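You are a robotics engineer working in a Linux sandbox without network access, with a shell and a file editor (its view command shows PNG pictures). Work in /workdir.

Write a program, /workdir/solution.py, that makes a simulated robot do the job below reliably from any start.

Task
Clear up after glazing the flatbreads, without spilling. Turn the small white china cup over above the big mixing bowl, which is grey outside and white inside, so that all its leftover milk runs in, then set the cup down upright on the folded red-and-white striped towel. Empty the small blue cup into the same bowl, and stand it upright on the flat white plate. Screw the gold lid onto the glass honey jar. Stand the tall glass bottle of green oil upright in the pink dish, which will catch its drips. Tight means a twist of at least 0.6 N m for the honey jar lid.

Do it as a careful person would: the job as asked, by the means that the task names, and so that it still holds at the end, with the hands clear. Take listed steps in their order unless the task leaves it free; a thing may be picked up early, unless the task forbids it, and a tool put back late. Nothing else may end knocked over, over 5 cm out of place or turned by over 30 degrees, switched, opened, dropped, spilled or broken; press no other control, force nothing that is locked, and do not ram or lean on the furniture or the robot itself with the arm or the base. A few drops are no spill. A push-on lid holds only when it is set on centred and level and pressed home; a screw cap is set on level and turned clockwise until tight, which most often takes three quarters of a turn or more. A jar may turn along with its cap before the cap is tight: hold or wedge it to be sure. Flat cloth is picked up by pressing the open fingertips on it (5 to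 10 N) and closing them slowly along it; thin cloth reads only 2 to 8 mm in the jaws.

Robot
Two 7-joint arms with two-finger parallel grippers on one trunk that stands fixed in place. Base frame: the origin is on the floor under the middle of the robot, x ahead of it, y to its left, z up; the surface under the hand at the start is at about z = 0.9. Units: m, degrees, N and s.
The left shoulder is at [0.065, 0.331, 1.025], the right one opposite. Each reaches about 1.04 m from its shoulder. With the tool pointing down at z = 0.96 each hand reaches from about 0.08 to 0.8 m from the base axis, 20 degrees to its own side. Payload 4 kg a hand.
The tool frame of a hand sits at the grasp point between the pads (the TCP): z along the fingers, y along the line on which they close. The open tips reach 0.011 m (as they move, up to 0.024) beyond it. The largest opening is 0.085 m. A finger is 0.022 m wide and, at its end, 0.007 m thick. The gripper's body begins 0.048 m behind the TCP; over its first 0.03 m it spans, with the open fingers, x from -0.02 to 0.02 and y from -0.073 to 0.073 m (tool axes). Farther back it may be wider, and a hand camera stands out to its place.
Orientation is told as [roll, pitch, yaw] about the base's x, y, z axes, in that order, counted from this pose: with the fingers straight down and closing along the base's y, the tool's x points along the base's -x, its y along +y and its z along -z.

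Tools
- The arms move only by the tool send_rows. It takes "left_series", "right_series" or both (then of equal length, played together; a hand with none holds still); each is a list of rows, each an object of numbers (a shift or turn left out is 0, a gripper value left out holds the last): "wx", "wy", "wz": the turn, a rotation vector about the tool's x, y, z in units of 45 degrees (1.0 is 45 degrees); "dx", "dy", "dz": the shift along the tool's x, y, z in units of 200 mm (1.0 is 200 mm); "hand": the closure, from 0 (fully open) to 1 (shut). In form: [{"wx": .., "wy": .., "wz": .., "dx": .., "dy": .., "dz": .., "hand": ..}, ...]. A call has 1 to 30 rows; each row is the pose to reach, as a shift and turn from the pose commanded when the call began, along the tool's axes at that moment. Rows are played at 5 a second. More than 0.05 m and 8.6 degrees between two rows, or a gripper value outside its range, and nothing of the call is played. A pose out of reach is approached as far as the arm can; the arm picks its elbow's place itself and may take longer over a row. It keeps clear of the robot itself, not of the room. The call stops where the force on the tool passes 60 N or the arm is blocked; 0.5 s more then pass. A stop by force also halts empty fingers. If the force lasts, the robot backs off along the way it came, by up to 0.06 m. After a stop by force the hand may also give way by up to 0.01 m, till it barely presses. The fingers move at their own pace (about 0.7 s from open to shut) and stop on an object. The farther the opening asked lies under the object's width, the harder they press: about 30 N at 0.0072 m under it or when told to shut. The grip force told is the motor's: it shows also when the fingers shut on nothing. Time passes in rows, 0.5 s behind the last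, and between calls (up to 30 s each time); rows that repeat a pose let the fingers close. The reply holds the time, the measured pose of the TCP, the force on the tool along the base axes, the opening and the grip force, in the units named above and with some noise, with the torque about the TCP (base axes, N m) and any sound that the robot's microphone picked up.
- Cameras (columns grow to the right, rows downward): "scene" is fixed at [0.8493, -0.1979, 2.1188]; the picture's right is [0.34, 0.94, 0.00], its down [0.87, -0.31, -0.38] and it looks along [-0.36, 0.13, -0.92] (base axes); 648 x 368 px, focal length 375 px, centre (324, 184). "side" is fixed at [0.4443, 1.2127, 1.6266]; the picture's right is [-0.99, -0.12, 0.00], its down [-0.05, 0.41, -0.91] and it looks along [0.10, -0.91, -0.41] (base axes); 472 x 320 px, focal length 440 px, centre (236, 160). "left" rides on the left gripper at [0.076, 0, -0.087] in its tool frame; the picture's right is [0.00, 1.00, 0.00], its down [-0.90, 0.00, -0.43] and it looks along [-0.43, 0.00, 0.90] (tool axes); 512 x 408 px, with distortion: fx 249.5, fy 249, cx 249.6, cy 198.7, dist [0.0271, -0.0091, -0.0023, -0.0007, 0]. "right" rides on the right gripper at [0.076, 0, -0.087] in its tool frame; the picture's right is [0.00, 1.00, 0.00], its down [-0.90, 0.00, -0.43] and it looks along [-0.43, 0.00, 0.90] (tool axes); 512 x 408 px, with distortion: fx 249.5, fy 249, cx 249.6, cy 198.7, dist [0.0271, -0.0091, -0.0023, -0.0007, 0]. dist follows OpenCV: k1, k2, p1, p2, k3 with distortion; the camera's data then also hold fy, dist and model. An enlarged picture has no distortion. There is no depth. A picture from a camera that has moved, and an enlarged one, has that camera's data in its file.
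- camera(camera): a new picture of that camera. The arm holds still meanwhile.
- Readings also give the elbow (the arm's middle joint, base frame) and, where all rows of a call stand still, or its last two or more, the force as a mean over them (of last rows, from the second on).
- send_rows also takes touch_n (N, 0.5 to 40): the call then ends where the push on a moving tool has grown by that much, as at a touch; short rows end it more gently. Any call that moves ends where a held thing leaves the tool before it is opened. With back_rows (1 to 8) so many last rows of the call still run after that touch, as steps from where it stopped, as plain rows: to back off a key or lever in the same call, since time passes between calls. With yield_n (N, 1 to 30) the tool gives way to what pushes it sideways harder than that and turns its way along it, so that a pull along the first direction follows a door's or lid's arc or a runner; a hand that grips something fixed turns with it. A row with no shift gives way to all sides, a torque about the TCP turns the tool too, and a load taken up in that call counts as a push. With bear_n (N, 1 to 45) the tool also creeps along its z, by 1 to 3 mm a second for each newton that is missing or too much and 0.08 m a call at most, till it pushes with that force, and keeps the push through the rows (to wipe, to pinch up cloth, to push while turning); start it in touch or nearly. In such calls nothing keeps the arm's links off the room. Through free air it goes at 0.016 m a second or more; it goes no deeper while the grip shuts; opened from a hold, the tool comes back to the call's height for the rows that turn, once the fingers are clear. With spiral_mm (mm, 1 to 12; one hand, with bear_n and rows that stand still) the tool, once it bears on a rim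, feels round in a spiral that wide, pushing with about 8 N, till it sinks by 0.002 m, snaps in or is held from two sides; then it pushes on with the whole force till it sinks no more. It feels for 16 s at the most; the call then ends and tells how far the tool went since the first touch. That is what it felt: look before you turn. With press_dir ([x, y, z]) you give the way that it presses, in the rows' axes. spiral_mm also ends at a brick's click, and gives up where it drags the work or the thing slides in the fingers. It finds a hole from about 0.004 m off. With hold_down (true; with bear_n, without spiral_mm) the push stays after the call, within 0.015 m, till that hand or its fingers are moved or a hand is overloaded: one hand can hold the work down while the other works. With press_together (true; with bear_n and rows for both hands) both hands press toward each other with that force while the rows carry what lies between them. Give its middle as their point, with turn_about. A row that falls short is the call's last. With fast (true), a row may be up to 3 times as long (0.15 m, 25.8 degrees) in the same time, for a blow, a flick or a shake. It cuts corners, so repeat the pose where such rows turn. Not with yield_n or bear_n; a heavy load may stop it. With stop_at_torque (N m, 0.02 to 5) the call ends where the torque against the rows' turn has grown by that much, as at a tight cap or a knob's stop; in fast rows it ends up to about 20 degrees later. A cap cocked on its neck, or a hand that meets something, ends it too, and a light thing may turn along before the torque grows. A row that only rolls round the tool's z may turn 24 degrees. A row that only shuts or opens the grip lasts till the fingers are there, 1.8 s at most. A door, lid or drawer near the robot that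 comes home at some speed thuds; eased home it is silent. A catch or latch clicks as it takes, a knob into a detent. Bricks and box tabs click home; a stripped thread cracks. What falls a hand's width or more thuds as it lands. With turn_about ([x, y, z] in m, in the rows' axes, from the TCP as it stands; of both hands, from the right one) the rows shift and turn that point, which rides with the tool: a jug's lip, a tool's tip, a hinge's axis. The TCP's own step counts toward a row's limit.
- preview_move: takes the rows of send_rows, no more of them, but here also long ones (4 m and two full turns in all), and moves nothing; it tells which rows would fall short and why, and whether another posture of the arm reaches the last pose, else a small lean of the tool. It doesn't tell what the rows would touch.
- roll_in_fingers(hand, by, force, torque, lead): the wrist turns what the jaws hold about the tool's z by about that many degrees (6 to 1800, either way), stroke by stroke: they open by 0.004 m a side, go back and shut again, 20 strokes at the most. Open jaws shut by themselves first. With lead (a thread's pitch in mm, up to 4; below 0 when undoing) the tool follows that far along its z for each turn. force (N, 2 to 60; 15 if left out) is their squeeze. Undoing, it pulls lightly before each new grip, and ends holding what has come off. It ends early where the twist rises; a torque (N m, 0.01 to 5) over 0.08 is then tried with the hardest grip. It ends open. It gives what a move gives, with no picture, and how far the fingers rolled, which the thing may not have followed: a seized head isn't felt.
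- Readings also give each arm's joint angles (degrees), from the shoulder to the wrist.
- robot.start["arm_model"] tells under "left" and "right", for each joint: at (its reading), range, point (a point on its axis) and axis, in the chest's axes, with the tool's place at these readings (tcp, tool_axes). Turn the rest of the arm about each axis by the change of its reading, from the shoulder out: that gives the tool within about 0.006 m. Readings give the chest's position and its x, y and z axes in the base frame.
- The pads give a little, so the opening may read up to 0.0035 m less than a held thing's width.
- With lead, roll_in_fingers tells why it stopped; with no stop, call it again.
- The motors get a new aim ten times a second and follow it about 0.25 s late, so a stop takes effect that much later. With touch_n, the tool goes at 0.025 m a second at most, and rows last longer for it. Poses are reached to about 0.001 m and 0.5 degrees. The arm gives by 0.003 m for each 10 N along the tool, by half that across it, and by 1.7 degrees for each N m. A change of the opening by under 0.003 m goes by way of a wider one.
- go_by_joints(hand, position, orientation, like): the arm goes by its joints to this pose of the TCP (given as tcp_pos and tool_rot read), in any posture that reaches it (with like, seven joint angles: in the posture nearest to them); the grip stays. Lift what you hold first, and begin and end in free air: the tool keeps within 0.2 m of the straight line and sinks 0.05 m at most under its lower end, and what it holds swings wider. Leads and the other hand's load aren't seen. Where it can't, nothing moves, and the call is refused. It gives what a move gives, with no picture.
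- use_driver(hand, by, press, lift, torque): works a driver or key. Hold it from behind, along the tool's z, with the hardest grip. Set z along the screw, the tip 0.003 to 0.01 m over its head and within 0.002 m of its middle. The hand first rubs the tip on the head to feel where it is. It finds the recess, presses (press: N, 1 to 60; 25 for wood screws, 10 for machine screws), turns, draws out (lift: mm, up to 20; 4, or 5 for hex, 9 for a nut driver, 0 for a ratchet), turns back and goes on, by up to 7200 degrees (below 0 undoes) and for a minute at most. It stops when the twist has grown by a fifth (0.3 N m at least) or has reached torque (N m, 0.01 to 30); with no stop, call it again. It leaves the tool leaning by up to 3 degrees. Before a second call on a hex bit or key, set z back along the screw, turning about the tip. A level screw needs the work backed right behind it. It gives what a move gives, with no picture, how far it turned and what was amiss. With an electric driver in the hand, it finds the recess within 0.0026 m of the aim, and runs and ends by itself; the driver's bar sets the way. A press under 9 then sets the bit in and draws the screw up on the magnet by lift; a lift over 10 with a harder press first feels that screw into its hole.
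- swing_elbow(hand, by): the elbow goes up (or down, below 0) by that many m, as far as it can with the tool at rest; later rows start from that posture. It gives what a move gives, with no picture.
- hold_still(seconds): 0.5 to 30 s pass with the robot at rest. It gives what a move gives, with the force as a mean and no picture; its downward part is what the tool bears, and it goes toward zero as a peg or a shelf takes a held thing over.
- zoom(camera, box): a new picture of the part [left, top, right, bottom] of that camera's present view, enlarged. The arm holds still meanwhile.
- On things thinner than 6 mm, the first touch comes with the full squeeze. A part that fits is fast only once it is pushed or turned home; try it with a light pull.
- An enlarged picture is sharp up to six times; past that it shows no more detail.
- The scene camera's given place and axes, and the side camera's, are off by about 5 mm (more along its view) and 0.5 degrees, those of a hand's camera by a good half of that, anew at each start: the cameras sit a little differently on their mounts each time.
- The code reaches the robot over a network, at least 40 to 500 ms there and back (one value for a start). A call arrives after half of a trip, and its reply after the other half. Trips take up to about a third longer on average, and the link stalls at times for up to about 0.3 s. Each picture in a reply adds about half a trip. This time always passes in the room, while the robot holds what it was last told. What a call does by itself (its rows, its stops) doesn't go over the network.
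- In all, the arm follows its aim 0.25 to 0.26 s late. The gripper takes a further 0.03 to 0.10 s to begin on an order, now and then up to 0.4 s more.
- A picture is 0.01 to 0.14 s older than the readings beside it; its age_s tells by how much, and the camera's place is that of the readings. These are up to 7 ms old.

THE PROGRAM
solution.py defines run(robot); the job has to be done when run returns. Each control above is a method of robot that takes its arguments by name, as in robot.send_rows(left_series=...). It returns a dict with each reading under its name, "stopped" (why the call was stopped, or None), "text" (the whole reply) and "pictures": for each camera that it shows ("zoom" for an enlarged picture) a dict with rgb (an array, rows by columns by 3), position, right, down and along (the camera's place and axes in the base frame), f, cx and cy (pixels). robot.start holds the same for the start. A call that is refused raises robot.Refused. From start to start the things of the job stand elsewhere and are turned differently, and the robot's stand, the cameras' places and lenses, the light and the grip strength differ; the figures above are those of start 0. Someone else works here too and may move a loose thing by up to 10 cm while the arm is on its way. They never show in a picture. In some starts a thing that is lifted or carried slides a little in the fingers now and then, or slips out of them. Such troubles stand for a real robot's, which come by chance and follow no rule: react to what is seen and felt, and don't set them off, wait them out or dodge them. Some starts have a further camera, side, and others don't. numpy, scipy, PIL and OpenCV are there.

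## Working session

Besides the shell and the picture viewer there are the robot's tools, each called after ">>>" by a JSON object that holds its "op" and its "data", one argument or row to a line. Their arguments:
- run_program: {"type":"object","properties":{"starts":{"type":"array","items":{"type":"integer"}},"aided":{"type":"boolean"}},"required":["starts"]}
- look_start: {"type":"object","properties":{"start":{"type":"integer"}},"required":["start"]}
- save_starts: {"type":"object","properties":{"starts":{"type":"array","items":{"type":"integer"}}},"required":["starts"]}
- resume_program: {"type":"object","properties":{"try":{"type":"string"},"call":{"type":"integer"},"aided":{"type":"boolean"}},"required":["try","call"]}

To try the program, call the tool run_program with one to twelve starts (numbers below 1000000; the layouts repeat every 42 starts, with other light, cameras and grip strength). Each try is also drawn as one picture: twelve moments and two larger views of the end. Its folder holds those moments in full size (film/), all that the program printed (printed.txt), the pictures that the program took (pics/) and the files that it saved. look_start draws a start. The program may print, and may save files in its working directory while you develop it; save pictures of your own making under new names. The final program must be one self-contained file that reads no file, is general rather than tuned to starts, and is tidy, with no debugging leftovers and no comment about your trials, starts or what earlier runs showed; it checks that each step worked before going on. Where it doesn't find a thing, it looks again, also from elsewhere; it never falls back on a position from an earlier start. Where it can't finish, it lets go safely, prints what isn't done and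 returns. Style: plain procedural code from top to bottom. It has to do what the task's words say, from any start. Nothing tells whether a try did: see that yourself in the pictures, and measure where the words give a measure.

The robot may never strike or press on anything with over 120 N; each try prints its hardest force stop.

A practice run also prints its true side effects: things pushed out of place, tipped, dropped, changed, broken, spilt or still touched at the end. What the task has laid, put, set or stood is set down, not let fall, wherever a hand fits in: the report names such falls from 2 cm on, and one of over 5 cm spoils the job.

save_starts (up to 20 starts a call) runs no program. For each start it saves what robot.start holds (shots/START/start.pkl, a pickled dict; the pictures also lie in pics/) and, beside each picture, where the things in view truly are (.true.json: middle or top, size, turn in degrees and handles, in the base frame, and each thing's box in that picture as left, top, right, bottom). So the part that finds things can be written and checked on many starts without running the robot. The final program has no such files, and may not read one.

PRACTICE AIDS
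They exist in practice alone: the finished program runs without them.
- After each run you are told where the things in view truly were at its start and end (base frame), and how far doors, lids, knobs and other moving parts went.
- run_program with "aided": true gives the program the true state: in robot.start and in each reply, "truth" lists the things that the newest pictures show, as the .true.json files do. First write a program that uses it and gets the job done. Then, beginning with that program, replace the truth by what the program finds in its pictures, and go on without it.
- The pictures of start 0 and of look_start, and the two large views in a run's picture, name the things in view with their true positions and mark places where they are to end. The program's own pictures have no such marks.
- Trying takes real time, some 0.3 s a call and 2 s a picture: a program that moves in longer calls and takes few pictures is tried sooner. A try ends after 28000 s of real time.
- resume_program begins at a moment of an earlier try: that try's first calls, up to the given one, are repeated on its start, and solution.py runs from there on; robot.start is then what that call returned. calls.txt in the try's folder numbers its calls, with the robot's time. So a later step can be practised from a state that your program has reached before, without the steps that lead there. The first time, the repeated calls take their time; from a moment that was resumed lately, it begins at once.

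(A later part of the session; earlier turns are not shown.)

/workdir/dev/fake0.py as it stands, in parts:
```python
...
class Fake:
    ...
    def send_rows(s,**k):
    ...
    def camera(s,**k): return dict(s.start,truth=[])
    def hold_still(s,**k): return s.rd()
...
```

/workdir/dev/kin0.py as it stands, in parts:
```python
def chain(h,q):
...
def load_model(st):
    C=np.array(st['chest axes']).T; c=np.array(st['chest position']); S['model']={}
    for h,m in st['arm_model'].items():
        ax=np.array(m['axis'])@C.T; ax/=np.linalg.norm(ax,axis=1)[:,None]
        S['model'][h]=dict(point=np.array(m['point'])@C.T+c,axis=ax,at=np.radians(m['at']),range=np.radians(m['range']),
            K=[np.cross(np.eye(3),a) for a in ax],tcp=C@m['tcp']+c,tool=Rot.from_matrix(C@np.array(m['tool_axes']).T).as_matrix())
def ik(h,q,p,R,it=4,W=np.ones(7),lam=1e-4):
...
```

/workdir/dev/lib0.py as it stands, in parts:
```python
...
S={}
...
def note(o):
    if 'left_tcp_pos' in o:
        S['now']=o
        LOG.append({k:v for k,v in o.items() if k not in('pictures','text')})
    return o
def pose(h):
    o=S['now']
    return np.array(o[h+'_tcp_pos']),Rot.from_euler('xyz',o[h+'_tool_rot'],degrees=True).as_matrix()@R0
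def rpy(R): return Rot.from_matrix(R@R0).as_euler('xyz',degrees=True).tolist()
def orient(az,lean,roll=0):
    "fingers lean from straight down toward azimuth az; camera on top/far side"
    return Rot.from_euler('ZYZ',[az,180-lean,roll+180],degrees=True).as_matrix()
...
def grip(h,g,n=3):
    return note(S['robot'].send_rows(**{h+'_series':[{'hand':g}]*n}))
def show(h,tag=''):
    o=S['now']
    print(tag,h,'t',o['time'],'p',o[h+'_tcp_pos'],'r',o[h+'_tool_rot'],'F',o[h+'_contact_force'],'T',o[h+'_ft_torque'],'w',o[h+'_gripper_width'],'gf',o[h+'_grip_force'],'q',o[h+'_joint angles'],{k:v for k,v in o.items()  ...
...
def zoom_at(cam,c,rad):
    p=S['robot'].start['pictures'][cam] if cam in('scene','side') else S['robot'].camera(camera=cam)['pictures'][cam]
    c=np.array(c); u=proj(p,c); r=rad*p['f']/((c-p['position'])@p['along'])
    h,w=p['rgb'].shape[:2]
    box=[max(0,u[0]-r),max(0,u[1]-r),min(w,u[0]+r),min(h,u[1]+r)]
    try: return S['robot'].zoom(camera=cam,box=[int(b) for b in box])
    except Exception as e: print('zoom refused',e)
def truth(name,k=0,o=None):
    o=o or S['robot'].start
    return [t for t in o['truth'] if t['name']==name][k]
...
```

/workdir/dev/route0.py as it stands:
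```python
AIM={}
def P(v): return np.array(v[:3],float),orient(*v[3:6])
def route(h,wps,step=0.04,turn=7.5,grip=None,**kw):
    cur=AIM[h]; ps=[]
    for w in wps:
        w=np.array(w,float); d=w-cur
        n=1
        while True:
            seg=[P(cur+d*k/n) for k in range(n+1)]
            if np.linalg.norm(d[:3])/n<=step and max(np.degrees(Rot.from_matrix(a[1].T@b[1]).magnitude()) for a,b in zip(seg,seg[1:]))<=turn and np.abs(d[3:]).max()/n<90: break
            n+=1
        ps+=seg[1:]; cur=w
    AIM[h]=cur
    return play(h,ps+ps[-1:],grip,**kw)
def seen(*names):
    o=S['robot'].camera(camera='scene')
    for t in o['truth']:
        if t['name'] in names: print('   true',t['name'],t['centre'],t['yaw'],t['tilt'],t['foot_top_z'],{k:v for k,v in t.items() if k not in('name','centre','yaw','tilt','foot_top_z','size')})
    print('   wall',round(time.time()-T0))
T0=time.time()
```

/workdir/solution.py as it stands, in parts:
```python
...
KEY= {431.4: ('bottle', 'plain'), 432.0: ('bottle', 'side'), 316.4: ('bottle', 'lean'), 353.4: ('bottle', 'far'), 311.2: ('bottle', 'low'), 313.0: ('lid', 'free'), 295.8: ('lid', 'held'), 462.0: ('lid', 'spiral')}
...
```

>>> {"op": "run_program", "data": {
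  "starts": [1,2,15],
  "aided": true
}}

```text
start 1: the program ran to its end; ended at 39 s after 30 calls; force stops 0; side effects: none; picture: runs/010_start1/film.png
truly, at the start (base frame, m): ramekin middle [0.286, 0.123, 0.923], turned -86.0 degrees; stoneware mixing bowl middle [0.709, -0.246, 0.962], turned -5.0 degrees; folded tea towel middle [0.318, -0.054, 0.908], turned 60.0 degrees; ramekin middle [0.596, 0.16, 0.923], turned 0.0 degrees; side plate middle [0.854, 0.062, 0.91], turned 70.0 degrees; honey jar middle [0.309, -0.288, 0.948], turned 77.0 degrees; olive oil bottle middle [0.68, 0.369, 1.096], turned -110.0 degrees; deep dish middle [0.865, 0.324, 0.92], turned -176.0 degrees; honey jar lid middle [0.244, -0.2, 0.907], turned 180.0 degrees; red dough scraper middle [0.311, 0.366, 0.903], turned -177.0 degrees
truly, at the end (base frame, m): ramekin middle [0.286, 0.123, 0.923], turned -86.0 degrees; stoneware mixing bowl middle [0.709, -0.246, 0.962], turned -5.0 degrees; folded tea towel middle [0.318, -0.054, 0.908], turned 60.0 degrees; ramekin middle [0.854, 0.062, 0.929], turned -18.0 degrees; side plate middle [0.854, 0.062, 0.91], turned 70.0 degrees; honey jar middle [0.309, -0.288, 0.948], turned 77.0 degrees; olive oil bottle middle [0.68, 0.369, 1.096], turned -110.0 degrees; deep dish middle [0.865, 0.324, 0.92], turned -176.0 degrees; red dough scraper middle [0.311, 0.366, 0.903], turned -177.0 degrees; thin brown rolling pin middle [1.03, -0.2, 0.922], turned -90.0 degrees; pale rolling pin middle [1.12, -0.2, 0.926], turned -90.0 degrees
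76, -0.2102, 1.11] r [0.0, 55.1, -172.2] F [-0.3, -0.2, -1.5] T [0.1, 0.03, -0.01] w 0.0088 gf 36.2 q [28.0, 16.1, 20.2, 101.6, -17.5, 8.5, 12.4] {}
80 right t 20.5 p [0.7152, -0.2359, 1.1295] r [-69.9, 9.6, 101.6] F [0.5, 0.7, -2.1] T [-0.03, 0.0, -0.01] w 0.0088 gf 35.6 q [-22.2, 21.9, -40.0, 110.0, -31.7, -22.5, -39.3] {}
   true ramekin [0.286, 0.123, 0.923] -86.0 0 [0.9, 0.946] {}
   true ramekin [0.719, -0.223, 1.083] -50.0 72 [1.017, 1.149] {}
   wall 107
110 right t 22.8 p [0.7148, -0.2584, 1.1382] r [-75.2, -19.6, 93.0] F [-1.0, -0.8, -2.7] T [-0.09, 0.0, 0.01] w 0.0088 gf 35.7 q [-36.9, 29.0, -57.5, 113.8, -25.4, -33.7, -66.7] {}
160 right t 25.0 p [0.7081, -0.2841, 1.1487] r [-75.4, -69.5, 84.4] F [0.5, -0.2, -2.0] T [-0.09, 0.09, 0.01] w 0.0088 gf 36.3 q [-48.9, 47.8, -79.4, 119.3, -19.9, -52.0, -100.3] {}
   true ramekin [0.286, 0.123, 0.923] -86.0 0 [0.9, 0.946] {}
   true ramekin [0.723, -0.238, 1.151] 54.0 135 [1.095, 1.207] {}
   wall 163
back right t 30.6 p [0.6992, -0.2076, 1.1135] r [-0.1, 54.8, -172.2] F [0.4, 0.6, -2.6] T [0.07, 0.03, -0.01] w 0.0088 gf 35.8 q [31.3, 16.4, 24.4, 100.7, -23.2, 10.1, 17.4] {}
   true ramekin [0.286, 0.123, 0.923] -86.0 0 [0.9, 0.946] {}
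   true ramekin [0.711, -0.246, 1.086] -38.0 2 [1.062, 1.111] {}
   wall 189
above plate right t 34.1 p [0.8331, 0.0952, 0.9751] r [0.5, 55.2, -153.6] F [-0.4, -0.5, -2.7] T [0.05, 0.04, 0.0] w 0.0088 gf 35.7 q [36.8, 54.0, 15.9, 59.7, -27.6, 13.2, 16.0] {}
STOP stopped in row 8 (right hand): the force on the tool changed by as much as was asked; the commanded pose now lies on the row's line, as far along as the tool got
touch right t 36.3 p [0.8307, 0.0952, 0.9578] r [0.0, 55.1, -154.0] F [0.0, 0.5, 0.3] T [-0.02, 0.08, 0.0] w 0.0088 gf 36.0 q [36.1, 54.7, 14.0, 61.2, -27.6, 10.6, 16.8] {'stopped in row 8 (right hand)': "the force on the tool changed by as much as was asked; the commanded pose now lies on the row's line, as far along as the tool got"}
open right t 37.5 p [0.8308, 0.095, 0.958] r [0.0, 55.1, -154.0] F [0.0, -0.1, -0.6] T [0.0, -0.01, -0.03] w 0.0345 gf 0.0 q [36.0, 54.7, 13.9, 61.2, -27.6, 10.7, 16.8] {'left_mean force': [-0.2, -0.29, -0.21], 'right_mean force': [-0.15, 0.17, -0.2]}
   true ramekin [0.286, 0.123, 0.923] -86.0 0 [0.9, 0.946] {}
   true ramekin [0.854, 0.062, 0.929] -18.0 0 [0.906, 0.952] {}
   wall 217
   true ramekin [0.286, 0.123, 0.923] -86.0 0 [0.9, 0.946] {}
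   true ramekin [0.854, 0.062, 0.929] -18.0 0 [0.906, 0.952] {}
   wall 221

start 2: the program ran to its end; ended at 46 s after 38 calls; force stops 0; side effects: honey jar is still touched; picture: runs/010_start2/film.png
truly, at the start (base frame, m): ramekin middle [0.413, 0.133, 0.923], turned 8.0 degrees; stoneware mixing bowl middle [0.574, -0.184, 0.962], turned -4.0 degrees; folded tea towel middle [0.309, -0.066, 0.908], turned -172.0 degrees; ramekin middle [0.501, 0.312, 0.923], turned -127.0 degrees; side plate middle [0.876, 0.017, 0.91], turned -10.0 degrees; honey jar middle [0.291, -0.462, 0.948], turned 118.0 degrees; olive oil bottle middle [0.656, 0.36, 1.096], turned -77.0 degrees; deep dish middle [0.813, 0.307, 0.92], turned 97.0 degrees; honey jar lid middle [0.28, -0.218, 0.907], turned 180.0 degrees; red dough scraper middle [0.347, 0.348, 0.903], turned -177.0 degrees
truly, at the end (base frame, m): ramekin middle [0.413, 0.133, 0.923], turned 8.0 degrees; stoneware mixing bowl middle [0.574, -0.184, 0.962], turned -4.0 degrees; folded tea towel middle [0.309, -0.066, 0.908], turned -172.0 degrees; ramekin middle [0.501, 0.312, 0.923], turned -127.0 degrees; side plate middle [0.876, 0.017, 0.91], turned -10.0 degrees; honey jar middle [0.294, -0.471, 0.948], turned -89.0 degrees; olive oil bottle middle [0.656, 0.36, 1.096], turned -77.0 degrees; deep dish middle [0.813, 0.307, 0.92], turned 97.0 degrees; honey jar lid middle [0.337, -0.27, 0.907], turned -134.0 degrees; red dough scraper middle [0.347, 0.348, 0.903], turned -177.0 degrees
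, 116.8, 40.6, 93.3, 95.6] {}
turn 8 right t 33.1 p [0.2934, -0.4611, 1.0197] r [-0.2, 0.2, -109.6] F [-2.3, 0.5, 9.5] T [0.16, 0.02, 0.02] w 0.0 gf 27.7 q [70.6, -32.7, 66.5, 116.2, 29.9, 79.8, 56.5] {}
   true honey jar [0.301, -0.477, 0.948] -39.0 0 [0.9, 0.996] {}
   true honey jar lid [0.337, -0.27, 0.907] -134.0 0 [0.9, 0.914] {}
   wall 125
turn 8 right t 34.8 p [0.2934, -0.4616, 1.0199] r [-0.1, 0.1, -140.2] F [-0.7, 1.8, 0.3] T [-0.06, 0.04, -0.01] w 0.0 gf 30.8 q [61.7, -23.8, 68.2, 116.3, 22.6, 74.2, 38.1] {'stopped in row 3 (right hand)': 'the held thing left the tool; the commanded pose is now the measured one'}
   true honey jar [0.302, -0.478, 0.948] -42.0 0 [0.9, 0.996] {}
   true honey jar lid [0.337, -0.27, 0.907] -134.0 0 [0.9, 0.914] {}
   wall 133
turn 8 right t 37.0 p [0.2943, -0.462, 1.0196] r [-0.4, 0.0, 159.8] F [0.7, -0.6, 7.0] T [0.03, 0.09, 0.0] w 0.0 gf 30.4 q [41.4, -11.1, 62.2, 116.2, 10.1, 69.3, -3.5] {}
   true honey jar [0.3, -0.474, 0.948] -55.0 0 [0.9, 0.996] {}
   true honey jar lid [0.337, -0.27, 0.907] -134.0 0 [0.9, 0.914] {}
   wall 144
turn 20 right t 39.4 p [0.2934, -0.4616, 1.0063] r [-0.3, 0.0, 139.4] F [-1.0, -0.2, -0.2] T [0.03, 0.01, 0.0] w 0.0 gf 30.3 q [35.8, -8.3, 59.5, 118.2, 7.5, 66.1, -20.1] {}
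   true honey jar [0.299, -0.471, 0.948] -58.0 0 [0.9, 0.996] {}
   true honey jar lid [0.337, -0.27, 0.907] -134.0 0 [0.9, 0.914] {}
   wall 154
turn 30 right t 41.7 p [0.2953, -0.4622, 0.981] r [-1.0, -0.3, 119.7] F [-2.2, 0.8, 27.7] T [0.33, 0.06, 0.12] w 0.0 gf 27.5 q [32.8, -4.1, 61.4, 121.6, 3.0, 60.2, -33.2] {}
   true honey jar [0.3, -0.472, 0.948] -69.0 0 [0.9, 0.996] {}
   true honey jar lid [0.337, -0.27, 0.907] -134.0 0 [0.9, 0.914] {}
   wall 161
turn 42 right t 44.0 p [0.2972, -0.4625, 0.9811] r [-1.2, -0.8, 99.9] F [-1.2, 0.7, 38.5] T [0.44, -0.17, 0.27] w 0.0 gf 27.9 q [31.0, -3.6, 60.3, 121.5, 2.0, 59.9, -51.8] {}
   true honey jar [0.298, -0.473, 0.948] -89.0 0 [0.9, 0.996] {}
   true honey jar lid [0.337, -0.27, 0.907] -134.0 0 [0.9, 0.914] {}
   wall 172
short right [-0.004  0.003 -0.015] [31.1, -7.5, 55.5, 118.5, 6.4, 65.8, -58.9] ["right joints allow a turn about the tool's z of"]
lift right t 45.6 p [0.2929, -0.4598, 1.0058] r [-0.3, -0.2, 99.5] F [-0.1, 0.0, 0.8] T [-0.02, 0.02, 0.0] w 0.0 gf 30.1 q [31.1, -7.5, 55.5, 118.5, 6.4, 65.8, -58.9] {}
   true honey jar [0.294, -0.471, 0.948] -89.0 0 [0.9, 0.996] {}
   true honey jar lid [0.337, -0.27, 0.907] -134.0 0 [0.9, 0.914] {}
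   wall 178

start 15: the program crashed; ended at 15 s after 15 calls; force stops 0; side effects: oil bottle is still touched; picture: runs/010_start15/film.png
truly, at the start (base frame, m): ramekin middle [0.363, 0.238, 0.923], turned 44.0 degrees; stoneware mixing bowl middle [0.695, -0.231, 0.962], turned 129.0 degrees; folded tea towel middle [0.379, -0.016, 0.908], turned -161.0 degrees; ramekin middle [0.535, 0.269, 0.923], turned 75.0 degrees; side plate middle [0.82, 0.122, 0.91], turned 180.0 degrees; honey jar middle [0.308, -0.498, 0.948], turned -123.0 degrees; olive oil bottle middle [0.706, 0.318, 1.096], turned 113.0 degrees; deep dish middle [0.899, 0.343, 0.92], turned 13.0 degrees; honey jar lid middle [0.28, -0.188, 0.907], turned 180.0 degrees; red dough scraper middle [0.347, 0.378, 0.903], turned -177.0 degrees
truly, at the end (base frame, m): ramekin middle [0.363, 0.238, 0.923], turned 44.0 degrees; stoneware mixing bowl middle [0.695, -0.231, 0.962], turned 129.0 degrees; folded tea towel middle [0.379, -0.016, 0.908], turned -161.0 degrees; ramekin middle [0.535, 0.269, 0.923], turned 75.0 degrees; side plate middle [0.82, 0.122, 0.91], turned 180.0 degrees; honey jar middle [0.308, -0.498, 0.948], turned -123.0 degrees; olive oil bottle middle [0.725, 0.342, 1.114], turned 116.0 degrees; deep dish middle [0.899, 0.343, 0.92], turned 13.0 degrees; honey jar lid middle [0.28, -0.188, 0.907], turned 180.0 degrees
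.9, -8.4, -41.7, 10.3] {}
at left t 10.2 p [0.7015, 0.3184, 1.2372] r [-26.1, 90.0, 153.7] F [0.4, -0.3, 1.0] T [-0.01, -0.02, -0.02] w 0.0853 gf 0.2 q [40.9, 14.9, 48.2, 118.2, 10.1, -40.0, -18.9] {}
gripped left t 11.6 p [0.7013, 0.3179, 1.237] r [-50.4, 89.9, 129.3] F [-1.1, -0.4, -0.7] T [0.0, -0.06, 0.1] w 0.03 gf 31.7 q [40.9, 14.9, 48.2, 118.3, 10.1, -40.0, -18.8] {'left_mean force': [-0.03, -0.33, -0.02], 'right_mean force': [0.01, -0.1, -0.23]}
   true olive oil bottle [0.706, 0.318, 1.096] 113.0 0 [0.9, 1.292] {}
   wall 34
lifted left t 13.5 p [0.7006, 0.3209, 1.2981] r [-2.8, 88.0, 177.9] F [-0.3, 0.4, -16.3] T [0.14, 0.0, 0.05] w 0.03 gf 32.1 q [47.2, 7.5, 51.2, 110.1, 8.2, -23.4, -13.2] {}
   true olive oil bottle [0.703, 0.321, 1.155] 114.0 1 [0.958, 1.352] {}
   wall 40
STOP stopped in row 3 (left hand): the arm was blocked; the commanded pose is now the measured one
over left t 14.7 p [0.727, 0.3369, 1.2654] r [2.6, 82.2, -174.0] F [1.4, -0.9, -17.7] T [-0.03, 0.12, 0.06] w 0.03 gf 31.9 q [40.7, 12.2, 47.5, 105.7, 13.6, -17.2, -21.9] {'stops so far': 1, 'stopped in row 3 (left hand)': 'the arm was blocked; the commanded pose is now the measured one'}
   true olive oil bottle [0.747, 0.337, 1.12] 116.0 5 [0.92, 1.321] {}
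   wall 50
Traceback (most recent call last):
  File "solution.py", line 62, in run
    try: main(robot)
         ~~~~^^^^^^^
  File "solution.py", line 166, in main
    (cup if abs(x-0.68)<0.005 else lid if abs(x-0.66)<0.01 else bottle)(robot)
    ~~~~~~~~~~~~~~~~~~~~~~~~~~~~~~~~~~~~~~~~~~~~~~~~~~~~~~~~~~~~~~~~~~~^^^^^^^
  File "solution.py", line 159, in bottle
    route(h,[[d[0]-0.005,d[1],1.265,360,90,0]],step=0.015); show(h,'low')
    ~~~~~^^^^^^^^^^^^^^^^^^^^^^^^^^^^^^^^^^^^^^^^^^^^^^^^^
  File "solution.py", line 104, in route
    return play(h,ps+ps[-1:],grip,**kw)
  File "solution.py", line 32, in play
    o=note(S['robot'].send_rows(**{h+'_series':rows(h,ps[i:i+n],grip)},**kw))
           ~~~~~~~~~~~~~~~~~~~~^^^^^^^^^^^^^^^^^^^^^^^^^^^^^^^^^^^^^^^^^^^^^
Refused: row 1 steps farther than a row can; nothing moved
```

```bash
cd /workdir; for r in runs/01[0-2]*; do echo $r; stat -c '%y %n' $r/solution.py $r/printed.txt; sed 's/ q \[[^]]*\]//' $r/printed.txt | cut -c1-330; done
```

```text
runs/010_start1
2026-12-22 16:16:56.919927287 +0000 runs/010_start1/solution.py
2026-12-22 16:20:39.315936668 +0000 runs/010_start1/printed.txt
hover right t 8.3 p [0.5652, 0.1868, 1.0206] r [-0.1, 55.0, -137.2] F [0.4, -0.2, -1.3] T [0.01, 0.04, -0.04] w 0.0341 gf 0.1 {}
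down right t 10.1 p [0.5641, 0.1832, 0.9488] r [0.0, 55.0, -137.1] F [0.1, 0.7, -1.0] T [0.01, -0.01, 0.0] w 0.0341 gf 0.1 {}
gripped right t 11.3 p [0.5642, 0.1831, 0.9492] r [0.1, 55.0, -137.1] F [-0.3, 0.5, 0.6] T [-0.03, 0.01, -0.03] w 0.0096 gf 35.6 {'left_mean force': [0.01, -0.07, -0.11], 'right_mean force': [-0.23, 0.08, 0.2]}
   true ramekin [0.286, 0.123, 0.923] -86.0 0 [0.9, 0.946] {}
   true ramekin [0.595, 0.157, 0.923] -4.0 0 [0.9, 0.946] {}
   wall 28
lifted right t 12.9 p [0.5661, 0.1848, 0.9979] r [-0.2, 54.8, -136.8] F [0.0, 0.7, -2.1] T [0.04, 0.06, 0.03] w 0.0088 gf 35.6 {}
   true ramekin [0.286, 0.123, 0.923] -86.0 0 [0.9, 0.946] {}
   true ramekin [0.597, 0.16, 0.97] -2.0 2 [0.946, 0.995] {}
   wall 36
over bowl right t 17.5 p [0.6976, -0.2102, 1.11] r [0.0, 55.1, -172.2] F [-0.3, -0.2, -1.5] T [0.1, 0.03, -0.01] w 0.0088 gf 36.2 {}
80 right t 20.5 p [0.7152, -0.2359, 1.1295] r [-69.9, 9.6, 101.6] F [0.5, 0.7, -2.1] T [-0.03, 0.0, -0.01] w 0.0088 gf 35.6 {}
   true ramekin [0.286, 0.123, 0.923] -86.0 0 [0.9, 0.946] {}
   true ramekin [0.719, -0.223, 1.083] -50.0 72 [1.017, 1.149] {}
   wall 107
110 right t 22.8 p [0.7148, -0.2584, 1.1382] r [-75.2, -19.6, 93.0] F [-1.0, -0.8, -2.7] T [-0.09, 0.0, 0.01] w 0.0088 gf 35.7 {}
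160 right t 25.0 p [0.7081, -0.2841, 1.1487] r [-75.4, -69.5, 84.4] F [0.5, -0.2, -2.0] T [-0.09, 0.09, 0.01] w 0.0088 gf 36.3 {}
   true ramekin [0.286, 0.123, 0.923] -86.0 0 [0.9, 0.946] {}
   true ramekin [0.723, -0.238, 1.151] 54.0 135 [1.095, 1.207] {}
   wall 163
back right t 30.6 p [0.6992, -0.2076, 1.1135] r [-0.1, 54.8, -172.2] F [0.4, 0.6, -2.6] T [0.07, 0.03, -0.01] w 0.0088 gf 35.8 {}
   true ramekin [0.286, 0.123, 0.923] -86.0 0 [0.9, 0.946] {}
   true ramekin [0.711, -0.246, 1.086] -38.0 2 [1.062, 1.111] {}
   wall 189
above plate right t 34.1 p [0.8331, 0.0952, 0.9751] r [0.5, 55.2, -153.6] F [-0.4, -0.5, -2.7] T [0.05, 0.04, 0.0] w 0.0088 gf 35.7 {}
STOP stopped in row 8 (right hand): the force on the tool changed by as much as was asked; the commanded pose now lies on the row's line, as far along as the tool got
touch right t 36.3 p [0.8307, 0.0952, 0.9578] r [0.0, 55.1, -154.0] F [0.0, 0.5, 0.3] T [-0.02, 0.08, 0.0] w 0.0088 gf 36.0 {'stopped in row 8 (right hand)': "the force on the tool changed by as much as was asked; the commanded pose now lies on the row's line, as far along as the tool got"}
open right t 37.5 p [0.8308, 0.095, 0.958] r [0.0, 55.1, -154.0] F [0.0, -0.1, -0.6] T [0.0, -0.01, -0.03] w 0.0345 gf 0.0 {'left_mean force': [-0.2, -0.29, -0.21], 'right_mean force': [-0.15, 0.17, -0.2]}
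   true ramekin [0.286, 0.123, 0.923] -86.0 0 [0.9, 0.946] {}
   true ramekin [0.854, 0.062, 0.929] -18.0 0 [0.906, 0.952] {}
   wall 217
   true ramekin [0.286, 0.123, 0.923] -86.0 0 [0.9, 0.946] {}
   true ramekin [0.854, 0.062, 0.929] -18.0 0 [0.906, 0.952] {}
   wall 221
runs/010_start15
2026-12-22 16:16:57.122583816 +0000 runs/010_start15/solution.py
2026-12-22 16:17:49.700865593 +0000 runs/010_start15/printed.txt
pre left t 8.4 p [0.5865, 0.3166, 1.2386] r [59.0, 90.0, -121.2] F [0.4, -0.4, 0.6] T [0.03, 0.02, 0.01] w 0.0853 gf 0.1 {}
at left t 10.2 p [0.7015, 0.3184, 1.2372] r [-26.1, 90.0, 153.7] F [0.4, -0.3, 1.0] T [-0.01, -0.02, -0.02] w 0.0853 gf 0.2 {}
gripped left t 11.6 p [0.7013, 0.3179, 1.237] r [-50.4, 89.9, 129.3] F [-1.1, -0.4, -0.7] T [0.0, -0.06, 0.1] w 0.03 gf 31.7 {'left_mean force': [-0.03, -0.33, -0.02], 'right_mean force': [0.01, -0.1, -0.23]}
   true olive oil bottle [0.706, 0.318, 1.096] 113.0 0 [0.9, 1.292] {}
   wall 34
lifted left t 13.5 p [0.7006, 0.3209, 1.2981] r [-2.8, 88.0, 177.9] F [-0.3, 0.4, -16.3] T [0.14, 0.0, 0.05] w 0.03 gf 32.1 {}
   true olive oil bottle [0.703, 0.321, 1.155] 114.0 1 [0.958, 1.352] {}
   wall 40
STOP stopped in row 3 (left hand): the arm was blocked; the commanded pose is now the measured one
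over left t 14.7 p [0.727, 0.3369, 1.2654] r [2.6, 82.2, -174.0] F [1.4, -0.9, -17.7] T [-0.03, 0.12, 0.06] w 0.03 gf 31.9 {'stops so far': 1, 'stopped in row 3 (left hand)': 'the arm was blocked; the commanded pose is now the measured one'}
   true olive oil bottle [0.747, 0.337, 1.12] 116.0 5 [0.92, 1.321] {}
   wall 50
Traceback (most recent call last):
  File "solution.py", line 62, in run
    try: main(robot)
         ~~~~^^^^^^^
  File "solution.py", line 166, in main
    (cup if abs(x-0.68)<0.005 else lid if abs(x-0.66)<0.01 else bottle)(robot)
    ~~~~~~~~~~~~~~~~~~~~~~~~~~~~~~~~~~~~~~~~~~~~~~~~~~~~~~~~~~~~~~~~~~~^^^^^^^
  File "solution.py", line 159, in bottle
    route(h,[[d[0]-0.005,d[1],1.265,360,90,0]],step=0.015); show(h,'low')
    ~~~~~^^^^^^^^^^^^^^^^^^^^^^^^^^^^^^^^^^^^^^^^^^^^^^^^^
  File "solution.py", line 104, in route
    return play(h,ps+ps[-1:],grip,**kw)
  File "solution.py", line 32, in play
    o=note(S['robot'].send_rows(**{h+'_series':rows(h,ps[i:i+n],grip)},**kw))
           ~~~~~~~~~~~~~~~~~~~~^^^^^^^^^^^^^^^^^^^^^^^^^^^^^^^^^^^^^^^^^^^^^
Refused: row 1 steps farther than a row can; nothing moved
runs/010_start2
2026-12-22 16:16:58.108408342 +0000 runs/010_start2/solution.py
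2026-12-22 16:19:56.863934877 +0000 runs/010_start2/printed.txt
hover right t 2.4 p [0.2815, -0.2201, 0.9983] r [0.0, 0.0, -0.1] F [0.6, -0.7, -0.6] T [-0.01, -0.03, 0.0] w 0.0766 gf 0.2 {}
down right t 4.0 p [0.2779, -0.215, 0.9227] r [0.0, 0.0, 0.0] F [-0.1, 0.6, -0.6] T [-0.03, -0.02, -0.03] w 0.0766 gf 0.2 {}
gripped right t 5.7 p [0.2784, -0.2149, 0.9228] r [0.0, 0.0, -0.1] F [0.6, 0.4, -0.5] T [0.01, 0.0, -0.02] w 0.0588 gf 37.5 {'left_mean force': [-0.01, -0.29, 0.01], 'right_mean force': [0.12, 0.27, 0.29]}
over jar right t 8.9 p [0.2903, -0.4626, 1.0282] r [0.0, 0.0, -49.7] F [0.8, -0.6, 0.3] T [-0.02, 0.03, 0.04] w 0.0588 gf 37.7 {}
   true honey jar [0.291, -0.462, 0.948] 118.0 0 [0.9, 0.996] {}
   true honey jar lid [0.291, -0.464, 1.013] 130.0 0 [1.005, 1.02] {}
   wall 29
over jar right t 10.1 p [0.2918, -0.4627, 1.0252] r [0.0, 0.0, -50.2] F [-0.4, 0.1, -0.1] T [0.02, 0.02, -0.01] w 0.0588 gf 38.0 {}
STOP stopped in row 4 (right hand): the force on the tool changed by as much as was asked; the commanded pose now lies on the row's line, as far along as the tool got
touch right t 11.4 p [0.2928, -0.4615, 1.0183] r [0.0, -0.1, -49.7] F [0.2, 0.3, 0.6] T [0.01, 0.0, -0.02] w 0.0588 gf 37.6 {'stopped in row 4 (right hand)': "the force on the tool changed by as much as was asked; the commanded pose now lies on the row's line, as far along as the tool got"}
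   true honey jar [0.291, -0.462, 0.948] 118.0 0 [0.9, 0.996] {}
   true honey jar lid [0.294, -0.462, 1.003] 130.0 1 [0.995, 1.01] {}
   wall 38
turn right t 13.6 p [0.2935, -0.4622, 1.0181] r [-0.4, 0.1, -109.8] F [-0.7, -0.6, 7.3] T [0.07, 0.16, 0.0] w 0.0588 gf 37.9 {}
   true honey jar [0.291, -0.459, 0.948] 109.0 0 [0.9, 0.996] {}
   true honey jar lid [0.293, -0.463, 1.003] 70.0 1 [0.995, 1.01] {}
   wall 49
turn right t 15.9 p [0.2928, -0.4621, 1.018] r [-0.3, 0.4, -169.6] F [-0.9, 0.7, 7.4] T [0.13, 0.01, 0.04] w 0.0588 gf 37.5 {}
   true honey jar [0.299, -0.455, 0.948] 81.0 0 [0.9, 0.996] {}
   true honey jar lid [0.292, -0.462, 1.003] 10.0 1 [0.995, 1.01] {}
   wall 58
turn right t 18.1 p [0.2935, -0.4616, 1.0185] r [-0.2, 0.1, 130.4] F [-0.6, -0.1, 7.4] T [0.06, -0.04, 0.08] w 0.0588 gf 38.0 {}
   true honey jar [0.308, -0.464, 0.948] 45.0 0 [0.9, 0.996] {}
   true honey jar lid [0.293, -0.461, 1.003] -50.0 1 [0.995, 1.01] {}
   wall 69
turn right t 20.3 p [0.2943, -0.4619, 1.0183] r [-0.4, 0.1, 70.3] F [0.1, 0.4, 6.5] T [-0.09, -0.09, 0.08] w 0.0588 gf 37.5 {}
   true honey jar [0.303, -0.481, 0.948] 2.0 0 [0.9, 0.996] {}
   true honey jar lid [0.295, -0.461, 1.003] -110.0 1 [0.995, 1.01] {}
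   wall 78
turn right t 22.6 p [0.2946, -0.4623, 1.0184] r [-0.3, -0.3, 10.1] F [-0.4, -0.2, 8.4] T [-0.21, -0.08, 0.05] w 0.0588 gf 37.7 {}
   true honey jar [0.291, -0.485, 0.948] -28.0 0 [0.9, 0.996] {}
   true honey jar lid [0.296, -0.462, 1.003] -170.0 1 [0.995, 1.01] {}
   wall 90
rewound right t 29.0 p [0.294, -0.4623, 1.0153] r [0.4, 0.1, -49.6] F [0.9, -0.9, -0.3] T [0.06, 0.0, -0.01] w 0.0724 gf 0.0 {}
turn 8 right t 33.1 p [0.2934, -0.4611, 1.0197] r [-0.2, 0.2, -109.6] F [-2.3, 0.5, 9.5] T [0.16, 0.02, 0.02] w 0.0 gf 27.7 {}
   true honey jar [0.301, -0.477, 0.948] -39.0 0 [0.9, 0.996] {}
   true honey jar lid [0.337, -0.27, 0.907] -134.0 0 [0.9, 0.914] {}
   wall 125
turn 8 right t 34.8 p [0.2934, -0.4616, 1.0199] r [-0.1, 0.1, -140.2] F [-0.7, 1.8, 0.3] T [-0.06, 0.04, -0.01] w 0.0 gf 30.8 {'stopped in row 3 (right hand)': 'the held thing left the tool; the commanded pose is now the measured one'}
   true honey jar [0.302, -0.478, 0.948] -42.0 0 [0.9, 0.996] {}
   true honey jar lid [0.337, -0.27, 0.907] -134.0 0 [0.9, 0.914] {}
   wall 133
turn 8 right t 37.0 p [0.2943, -0.462, 1.0196] r [-0.4, 0.0, 159.8] F [0.7, -0.6, 7.0] T [0.03, 0.09, 0.0] w 0.0 gf 30.4 {}
   true honey jar [0.3, -0.474, 0.948] -55.0 0 [0.9, 0.996] {}
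   true honey jar lid [0.337, -0.27, 0.907] -134.0 0 [0.9, 0.914] {}
   wall 144
turn 20 right t 39.4 p [0.2934, -0.4616, 1.0063] r [-0.3, 0.0, 139.4] F [-1.0, -0.2, -0.2] T [0.03, 0.01, 0.0] w 0.0 gf 30.3 {}
   true honey jar [0.299, -0.471, 0.948] -58.0 0 [0.9, 0.996] {}
   true honey jar lid [0.337, -0.27, 0.907] -134.0 0 [0.9, 0.914] {}
   wall 154
turn 30 right t 41.7 p [0.2953, -0.4622, 0.981] r [-1.0, -0.3, 119.7] F [-2.2, 0.8, 27.7] T [0.33, 0.06, 0.12] w 0.0 gf 27.5 {}
   true honey jar [0.3, -0.472, 0.948] -69.0 0 [0.9, 0.996] {}
   true honey jar lid [0.337, -0.27, 0.907] -134.0 0 [0.9, 0.914] {}
   wall 161
turn 42 right t 44.0 p [0.2972, -0.4625, 0.9811] r [-1.2, -0.8, 99.9] F [-1.2, 0.7, 38.5] T [0.44, -0.17, 0.27] w 0.0 gf 27.9 {}
   true honey jar [0.298, -0.473, 0.948] -89.0 0 [0.9, 0.996] {}
   true honey jar lid [0.337, -0.27, 0.907] -134.0 0 [0.9, 0.914] {}
   wall 172
short right [-0.004  0.003 -0.015] [31.1, -7.5, 55.5, 118.5, 6.4, 65.8, -58.9] ["right joints allow a turn about the tool's z of"]
lift right t 45.6 p [0.2929, -0.4598, 1.0058] r [-0.3, -0.2, 99.5] F [-0.1, 0.0, 0.8] T [-0.02, 0.02, 0.0] w 0.0 gf 30.1 {}
   true honey jar [0.294, -0.471, 0.948] -89.0 0 [0.9, 0.996] {}
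   true honey jar lid [0.337, -0.27, 0.907] -134.0 0 [0.9, 0.914] {}
   wall 178
```

```bash
cd /workdir; cat > dev/patch0.py <<'E'
CMD={}
def base(h): return CMD.get(h) or pose(h)
def rows(h,poses,grip=None):
    p0,Ra=base(h); out=[]
    for p,R in poses:
        d=Ra.T@(p-p0)/0.2; w=Rot.from_matrix(Ra.T@R).as_rotvec(degrees=True)/45
        r=dict(zip(('dx','dy','dz','wx','wy','wz'),map(float,[*d,*w])))
        if grip is not None: r['hand']=grip
        out.append(r)
    return out
def play(h,ps,grip=None,n=30,**kw):
    for i in range(0,len(ps),n):
        o=note(S['robot'].send_rows(**{h+'_series':rows(h,ps[i:i+n],grip)},**kw))
        CMD[h]=ps[i:i+n][-1]
        if o['stopped'] or any('reach' in k or 'stopped in' in k for k in o):
            CMD[h]=pose(h); AIM[h]=np.array([*pose(h)[0],*AIM[h][3:]]); break
    return o
def still(h,s=1.0,tag='still'):
    note(S['robot'].hold_still(seconds=s)); show(h,tag)
def sync(h):
    CMD[h]=pose(h); AIM[h]=np.array([*pose(h)[0],*AIM[h][3:]])
def postures(h,v,n=300):
    p,R=P(v); rg=S['model'][h]['range']; q=np.random.default_rng(0).uniform(rg[:,0],rg[:,1],(n,7))
    q,e=ik(h,q,p,R,60); return q[(e<1e-4)&(np.minimum(q-rg[:,0],rg[:,1]-q).min(1)>0.15)]
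def torques(h,q,F=16.3):
    p,R,pts,axs=chain(h,q); return np.einsum('njk,njk->nj',axs,np.cross(p[:,None]-pts,[0,0,-F]))
def qnow(h): return np.radians(S['now'][h+'_joint angles'])
def jump(h,v,q):
    p,R=P(v); note(S['robot'].go_by_joints(hand=h,position=p.tolist(),orientation=rpy(R),like=np.degrees(q).tolist())); AIM[h]=np.array(v,float); CMD[h]=(p,R)
E
cat > dev/e3.py <<'E'
def bottle(robot,mode):
    h='left'; b=np.array(truth('olive oil bottle')['centre']); d=np.array(truth('deep dish')['centre'])
    z,lean=dict(plain=(1.238,90),side=(1.238,90),lean=(1.238,65),far=(1.238,90),low=(1.15,80))[mode]
    az=360 if mode!='far' else 330
    f=orient(az,lean)[:,2]; f=f*[1,1,0]/np.linalg.norm(f[:2])
    pre=[*(b[:2]-0.11*f[:2]),z,az,lean,0]
    route(h,[[0.38,0.3,1.22,300,0,0],pre]); show(h,'pre')
    if mode in('side','far'):
        for k in range(3):
            note(robot.swing_elbow(hand=h,by=-0.1)); show(h,'swung'); print(torques(h,qnow(h)).round(1))
    route(h,[[*(b[:2]-0.005*f[:2]),z,az,lean,0]],step=0.025)
    grip(h,1,1); show(h,'gripped')
    route(h,[[*(b[:2]-0.005*f[:2]),z+0.08,az,lean,0]],step=0.01); show(h,'lifted'); print(torques(h,qnow(h)).round(1))
    still(h); still(h); seen('olive oil bottle')
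    for k in range(1,5):
        m=b[:2]+(d[:2]-b[:2])*k/4
        route(h,[[*(m-0.005*f[:2]),z+0.08,az+(360-az)*k/4,lean,0]],step=0.012 if k<3 else 0.02); show(h,'carry'); print(torques(h,qnow(h)).round(1))
    still(h); seen('olive oil bottle'); robot.camera(camera=h)
    route(h,[[*AIM[h][:2],z+0.035,360,lean,0]],step=0.012); show(h,'low')
    route(h,[[*AIM[h][:2],z-0.01,360,lean,0]],step=0.005,touch_n=12); show(h,'touch'); still(h); seen('olive oil bottle')
    grip(h,0,1); show(h,'open'); seen('olive oil bottle','deep dish')
def lid(robot,mode):
    h='right'; j=np.array(truth('honey jar')['centre']); l=np.array(truth('honey jar lid')['centre'])
    route(h,[[l[0],l[1],0.98,180,0,0],[l[0],l[1],0.921,180,0,0]],grip=0.1); still(h,0.5)
    grip(h,1,1); show(h,'gripped')
    route(h,[[l[0],l[1],1.08,180,0,0],[j[0],j[1],1.08,135,0,0]]); show(h,'over jar')
    if mode!='free':
        g='left'; az=275; lean=82; f=orient(az,90)[:,2]
        route(g,[[0.33,0.1,1.15,az,30,0],[*(j[:2]-0.12*f[:2]),1.02,az,lean,0],[*(j[:2]-0.08*f[:2]),0.95,az,lean,0]]); show(g,'pre')
        route(g,[[*(j[:2]-0.006*f[:2]),0.95,az,lean,0]],step=0.02); show(g,'at')
        grip(g,1,1); show(g,'hold'); robot.camera(camera=g); seen('honey jar')
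    route(h,[[j[0],j[1],1.025,135,0,0]],step=0.02); still(h,1)
    o=robot.camera(camera=h); seen('honey jar','honey jar lid')
    o=robot.camera(camera='scene')
    try: e=np.array(truth('honey jar',0,o)['centre'])-truth('honey jar lid',0,o)['centre']
    except IndexError: e=np.zeros(3)
    if mode=='spiral': e[0]+=0.003
    route(h,[[j[0]+e[0],j[1]+e[1],1.022,135,0,0]]); still(h,0.5)
    if mode=='spiral':
        note(robot.send_rows(right_series=[{}]*5,bear_n=10,spiral_mm=5)); sync(h)
    else: route(h,[[j[0]+e[0],j[1]+e[1],1.0,135,0,0]],step=0.003,touch_n=6)
    show(h,'touch'); seen('honey jar','honey jar lid'); robot.camera(camera='left'); zoom_at('side',j+[0,0,0.06],0.15)
    for k in range(5):
        note(robot.send_rows(right_series=[{'wz':a/45} for a in (10,20,30,40,50,60)],bear_n=8,stop_at_torque=0.8)); show(h,'turn'); seen('honey jar','honey jar lid')
        if abs(S['now']['right_ft_torque'][2])>0.4 or S['now']['stopped']: break
    else:
        note(robot.roll_in_fingers(hand=h,by=400,force=30,torque=0.9,lead=3)); show(h,'rolled'); seen('honey jar','honey jar lid')
    show('left','holder'); robot.camera(camera='left')
def main(robot):
    for h in ('left','right'): AIM[h]=np.array([*pose(h)[0],180,0,0])
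    load_model(robot.start)
    fn,mode=KEY[robot.start['pictures']['scene']['f']]
    print(fn,mode); globals()[fn](robot,mode)
E
python3 - <<'E' > dev/key.py
import pickle
K={15:('bottle','plain'),57:('bottle','side'),1:('bottle','lean'),11:('bottle','far'),26:('bottle','low'),2:('lid','free'),44:('lid','held'),21:('lid','spiral')}
print('KEY=',{pickle.load(open(f'/workdir/shots/{s}/start.pkl','rb'))['pictures']['scene']['f']:v for s,v in K.items()})
E
cat dev/key.py; cat dev/lib0.py dev/kin0.py dev/route0.py dev/patch0.py dev/key.py dev/e3.py > solution.py
sed -i 's/^    def camera.*/    def camera(s,**k): return dict(s.start,truth=[])\n    def hold_still(s,**k): return s.rd()\n    swing_elbow=roll_in_fingers=hold_still/' dev/fake0.py
for s in 15 1 11 26 2 44 21; do python3 dev/fake0.py $s | grep -E "short|^bottle|^lid|^pre|Error" | sed 's/F \[.*gf//' | cut -c1-170 | head -8; done
```

```text
KEY= {431.4: ('bottle', 'plain'), 432.0: ('bottle', 'side'), 316.4: ('bottle', 'lean'), 353.4: ('bottle', 'far'), 311.2: ('bottle', 'low'), 313.0: ('lid', 'free'), 295.8: ('lid', 'held'), 462.0: ('lid', 'spiral')}
bottle plain
!!short left [0.04329088] [[ -10.   -1.  -12.  132. -175.   41.  175.]]
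!!short left [0.04275797] [[ -13.   -1.  -15.  132. -175.   41.  175.]]
pre left t 7.6 p [0.5935, 0.2875, 1.2368] r [70.1, 89.0, -115.6]  0.1 q [-12.5, -1.2, -14.9, 132.2, -175.0, 40.9, 175.0] {}
!!short left [0.00793869] [[ -11.    2.  -15.  129. -175.   41.  175.]]
!!short left [0.01316817] [[  -8.    5.  -12.  126. -175.   41.  175.]]
!!short left [0.01382122] [[  -3.    7.   -7.  124. -175.   40.  175.]]
!!short left [0.01060696] [[   2.    9.   -2.  121. -175.   40.  175.]]
bottle lean
pre left t 6.5 p [0.5701, 0.3689, 1.2382] r [-0.1, 65.0, 179.9]  0.0 q [0.2, -10.4, 8.2, 113.2, -27.8, 14.0, 31.8] {}
bottle far
pre left t 7.2 p [0.509, 0.3895, 1.2384] r [-178.4, 89.9, -28.4]  0.0 q [-8.3, 6.4, 46.2, 126.3, -97.3, 88.8, 130.6] {}
bottle low
pre left t 7.4 p [0.5526, 0.4194, 1.1496] r [0.5, 80.0, -179.5]  0.0 q [-91.6, 7.0, -69.6, 138.0, -148.4, 41.7, 166.1] {}
!!short left [0.00716627] [[ -71.   12.  -56.  133. -159.   38.  175.]]
!!short left [0.0092053] [[ -61.   13.  -47.  130. -160.   38.  175.]]
!!short left [0.00896774] [[ -52.   14.  -39.  127. -161.   37.  175.]]
!!short left [0.00743911] [[ -45.   16.  -33.  124. -162.   37.  175.]]
!!short left [0.00210309] [[ -43.   16.  -32.  124. -162.   37.  175.]]
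lid free
lid held
!!short left [0.00407744] [[ 24.  11. -12.  53.   1. 117. 137.]]
pre left t 12.8 p [0.2844, -0.3821, 0.9496] r [0.0, 82.0, 95.1]  0.1 q [60.5, 52.4, -5.3, 105.4, -156.3, 59.7, 175.0] {}
lid spiral
!!short left [0.00338626] [[-116.  -36.  -72.   85.  -34.  116. -175.]]
!!short left [0.03976807] [[-118.  -40.  -68.   84.  -38.  117. -175.]]
!!short left [0.08609963] [[-120.  -43.  -65.   83.  -42.  117. -175.]]
!!short left [0.13402817] [[-121.  -45.  -62.   82.  -44.  117. -175.]]
!!short left [0.18352837] [[-122.  -47.  -60.   81.  -47.  117. -175.]]
!!short left [0.233885] [[-123.  -48.  -57.   79.  -50.  117. -175.]]
!!short left [0.28499509] [[-123.  -49.  -55.   78.  -52.  117. -175.]]
```

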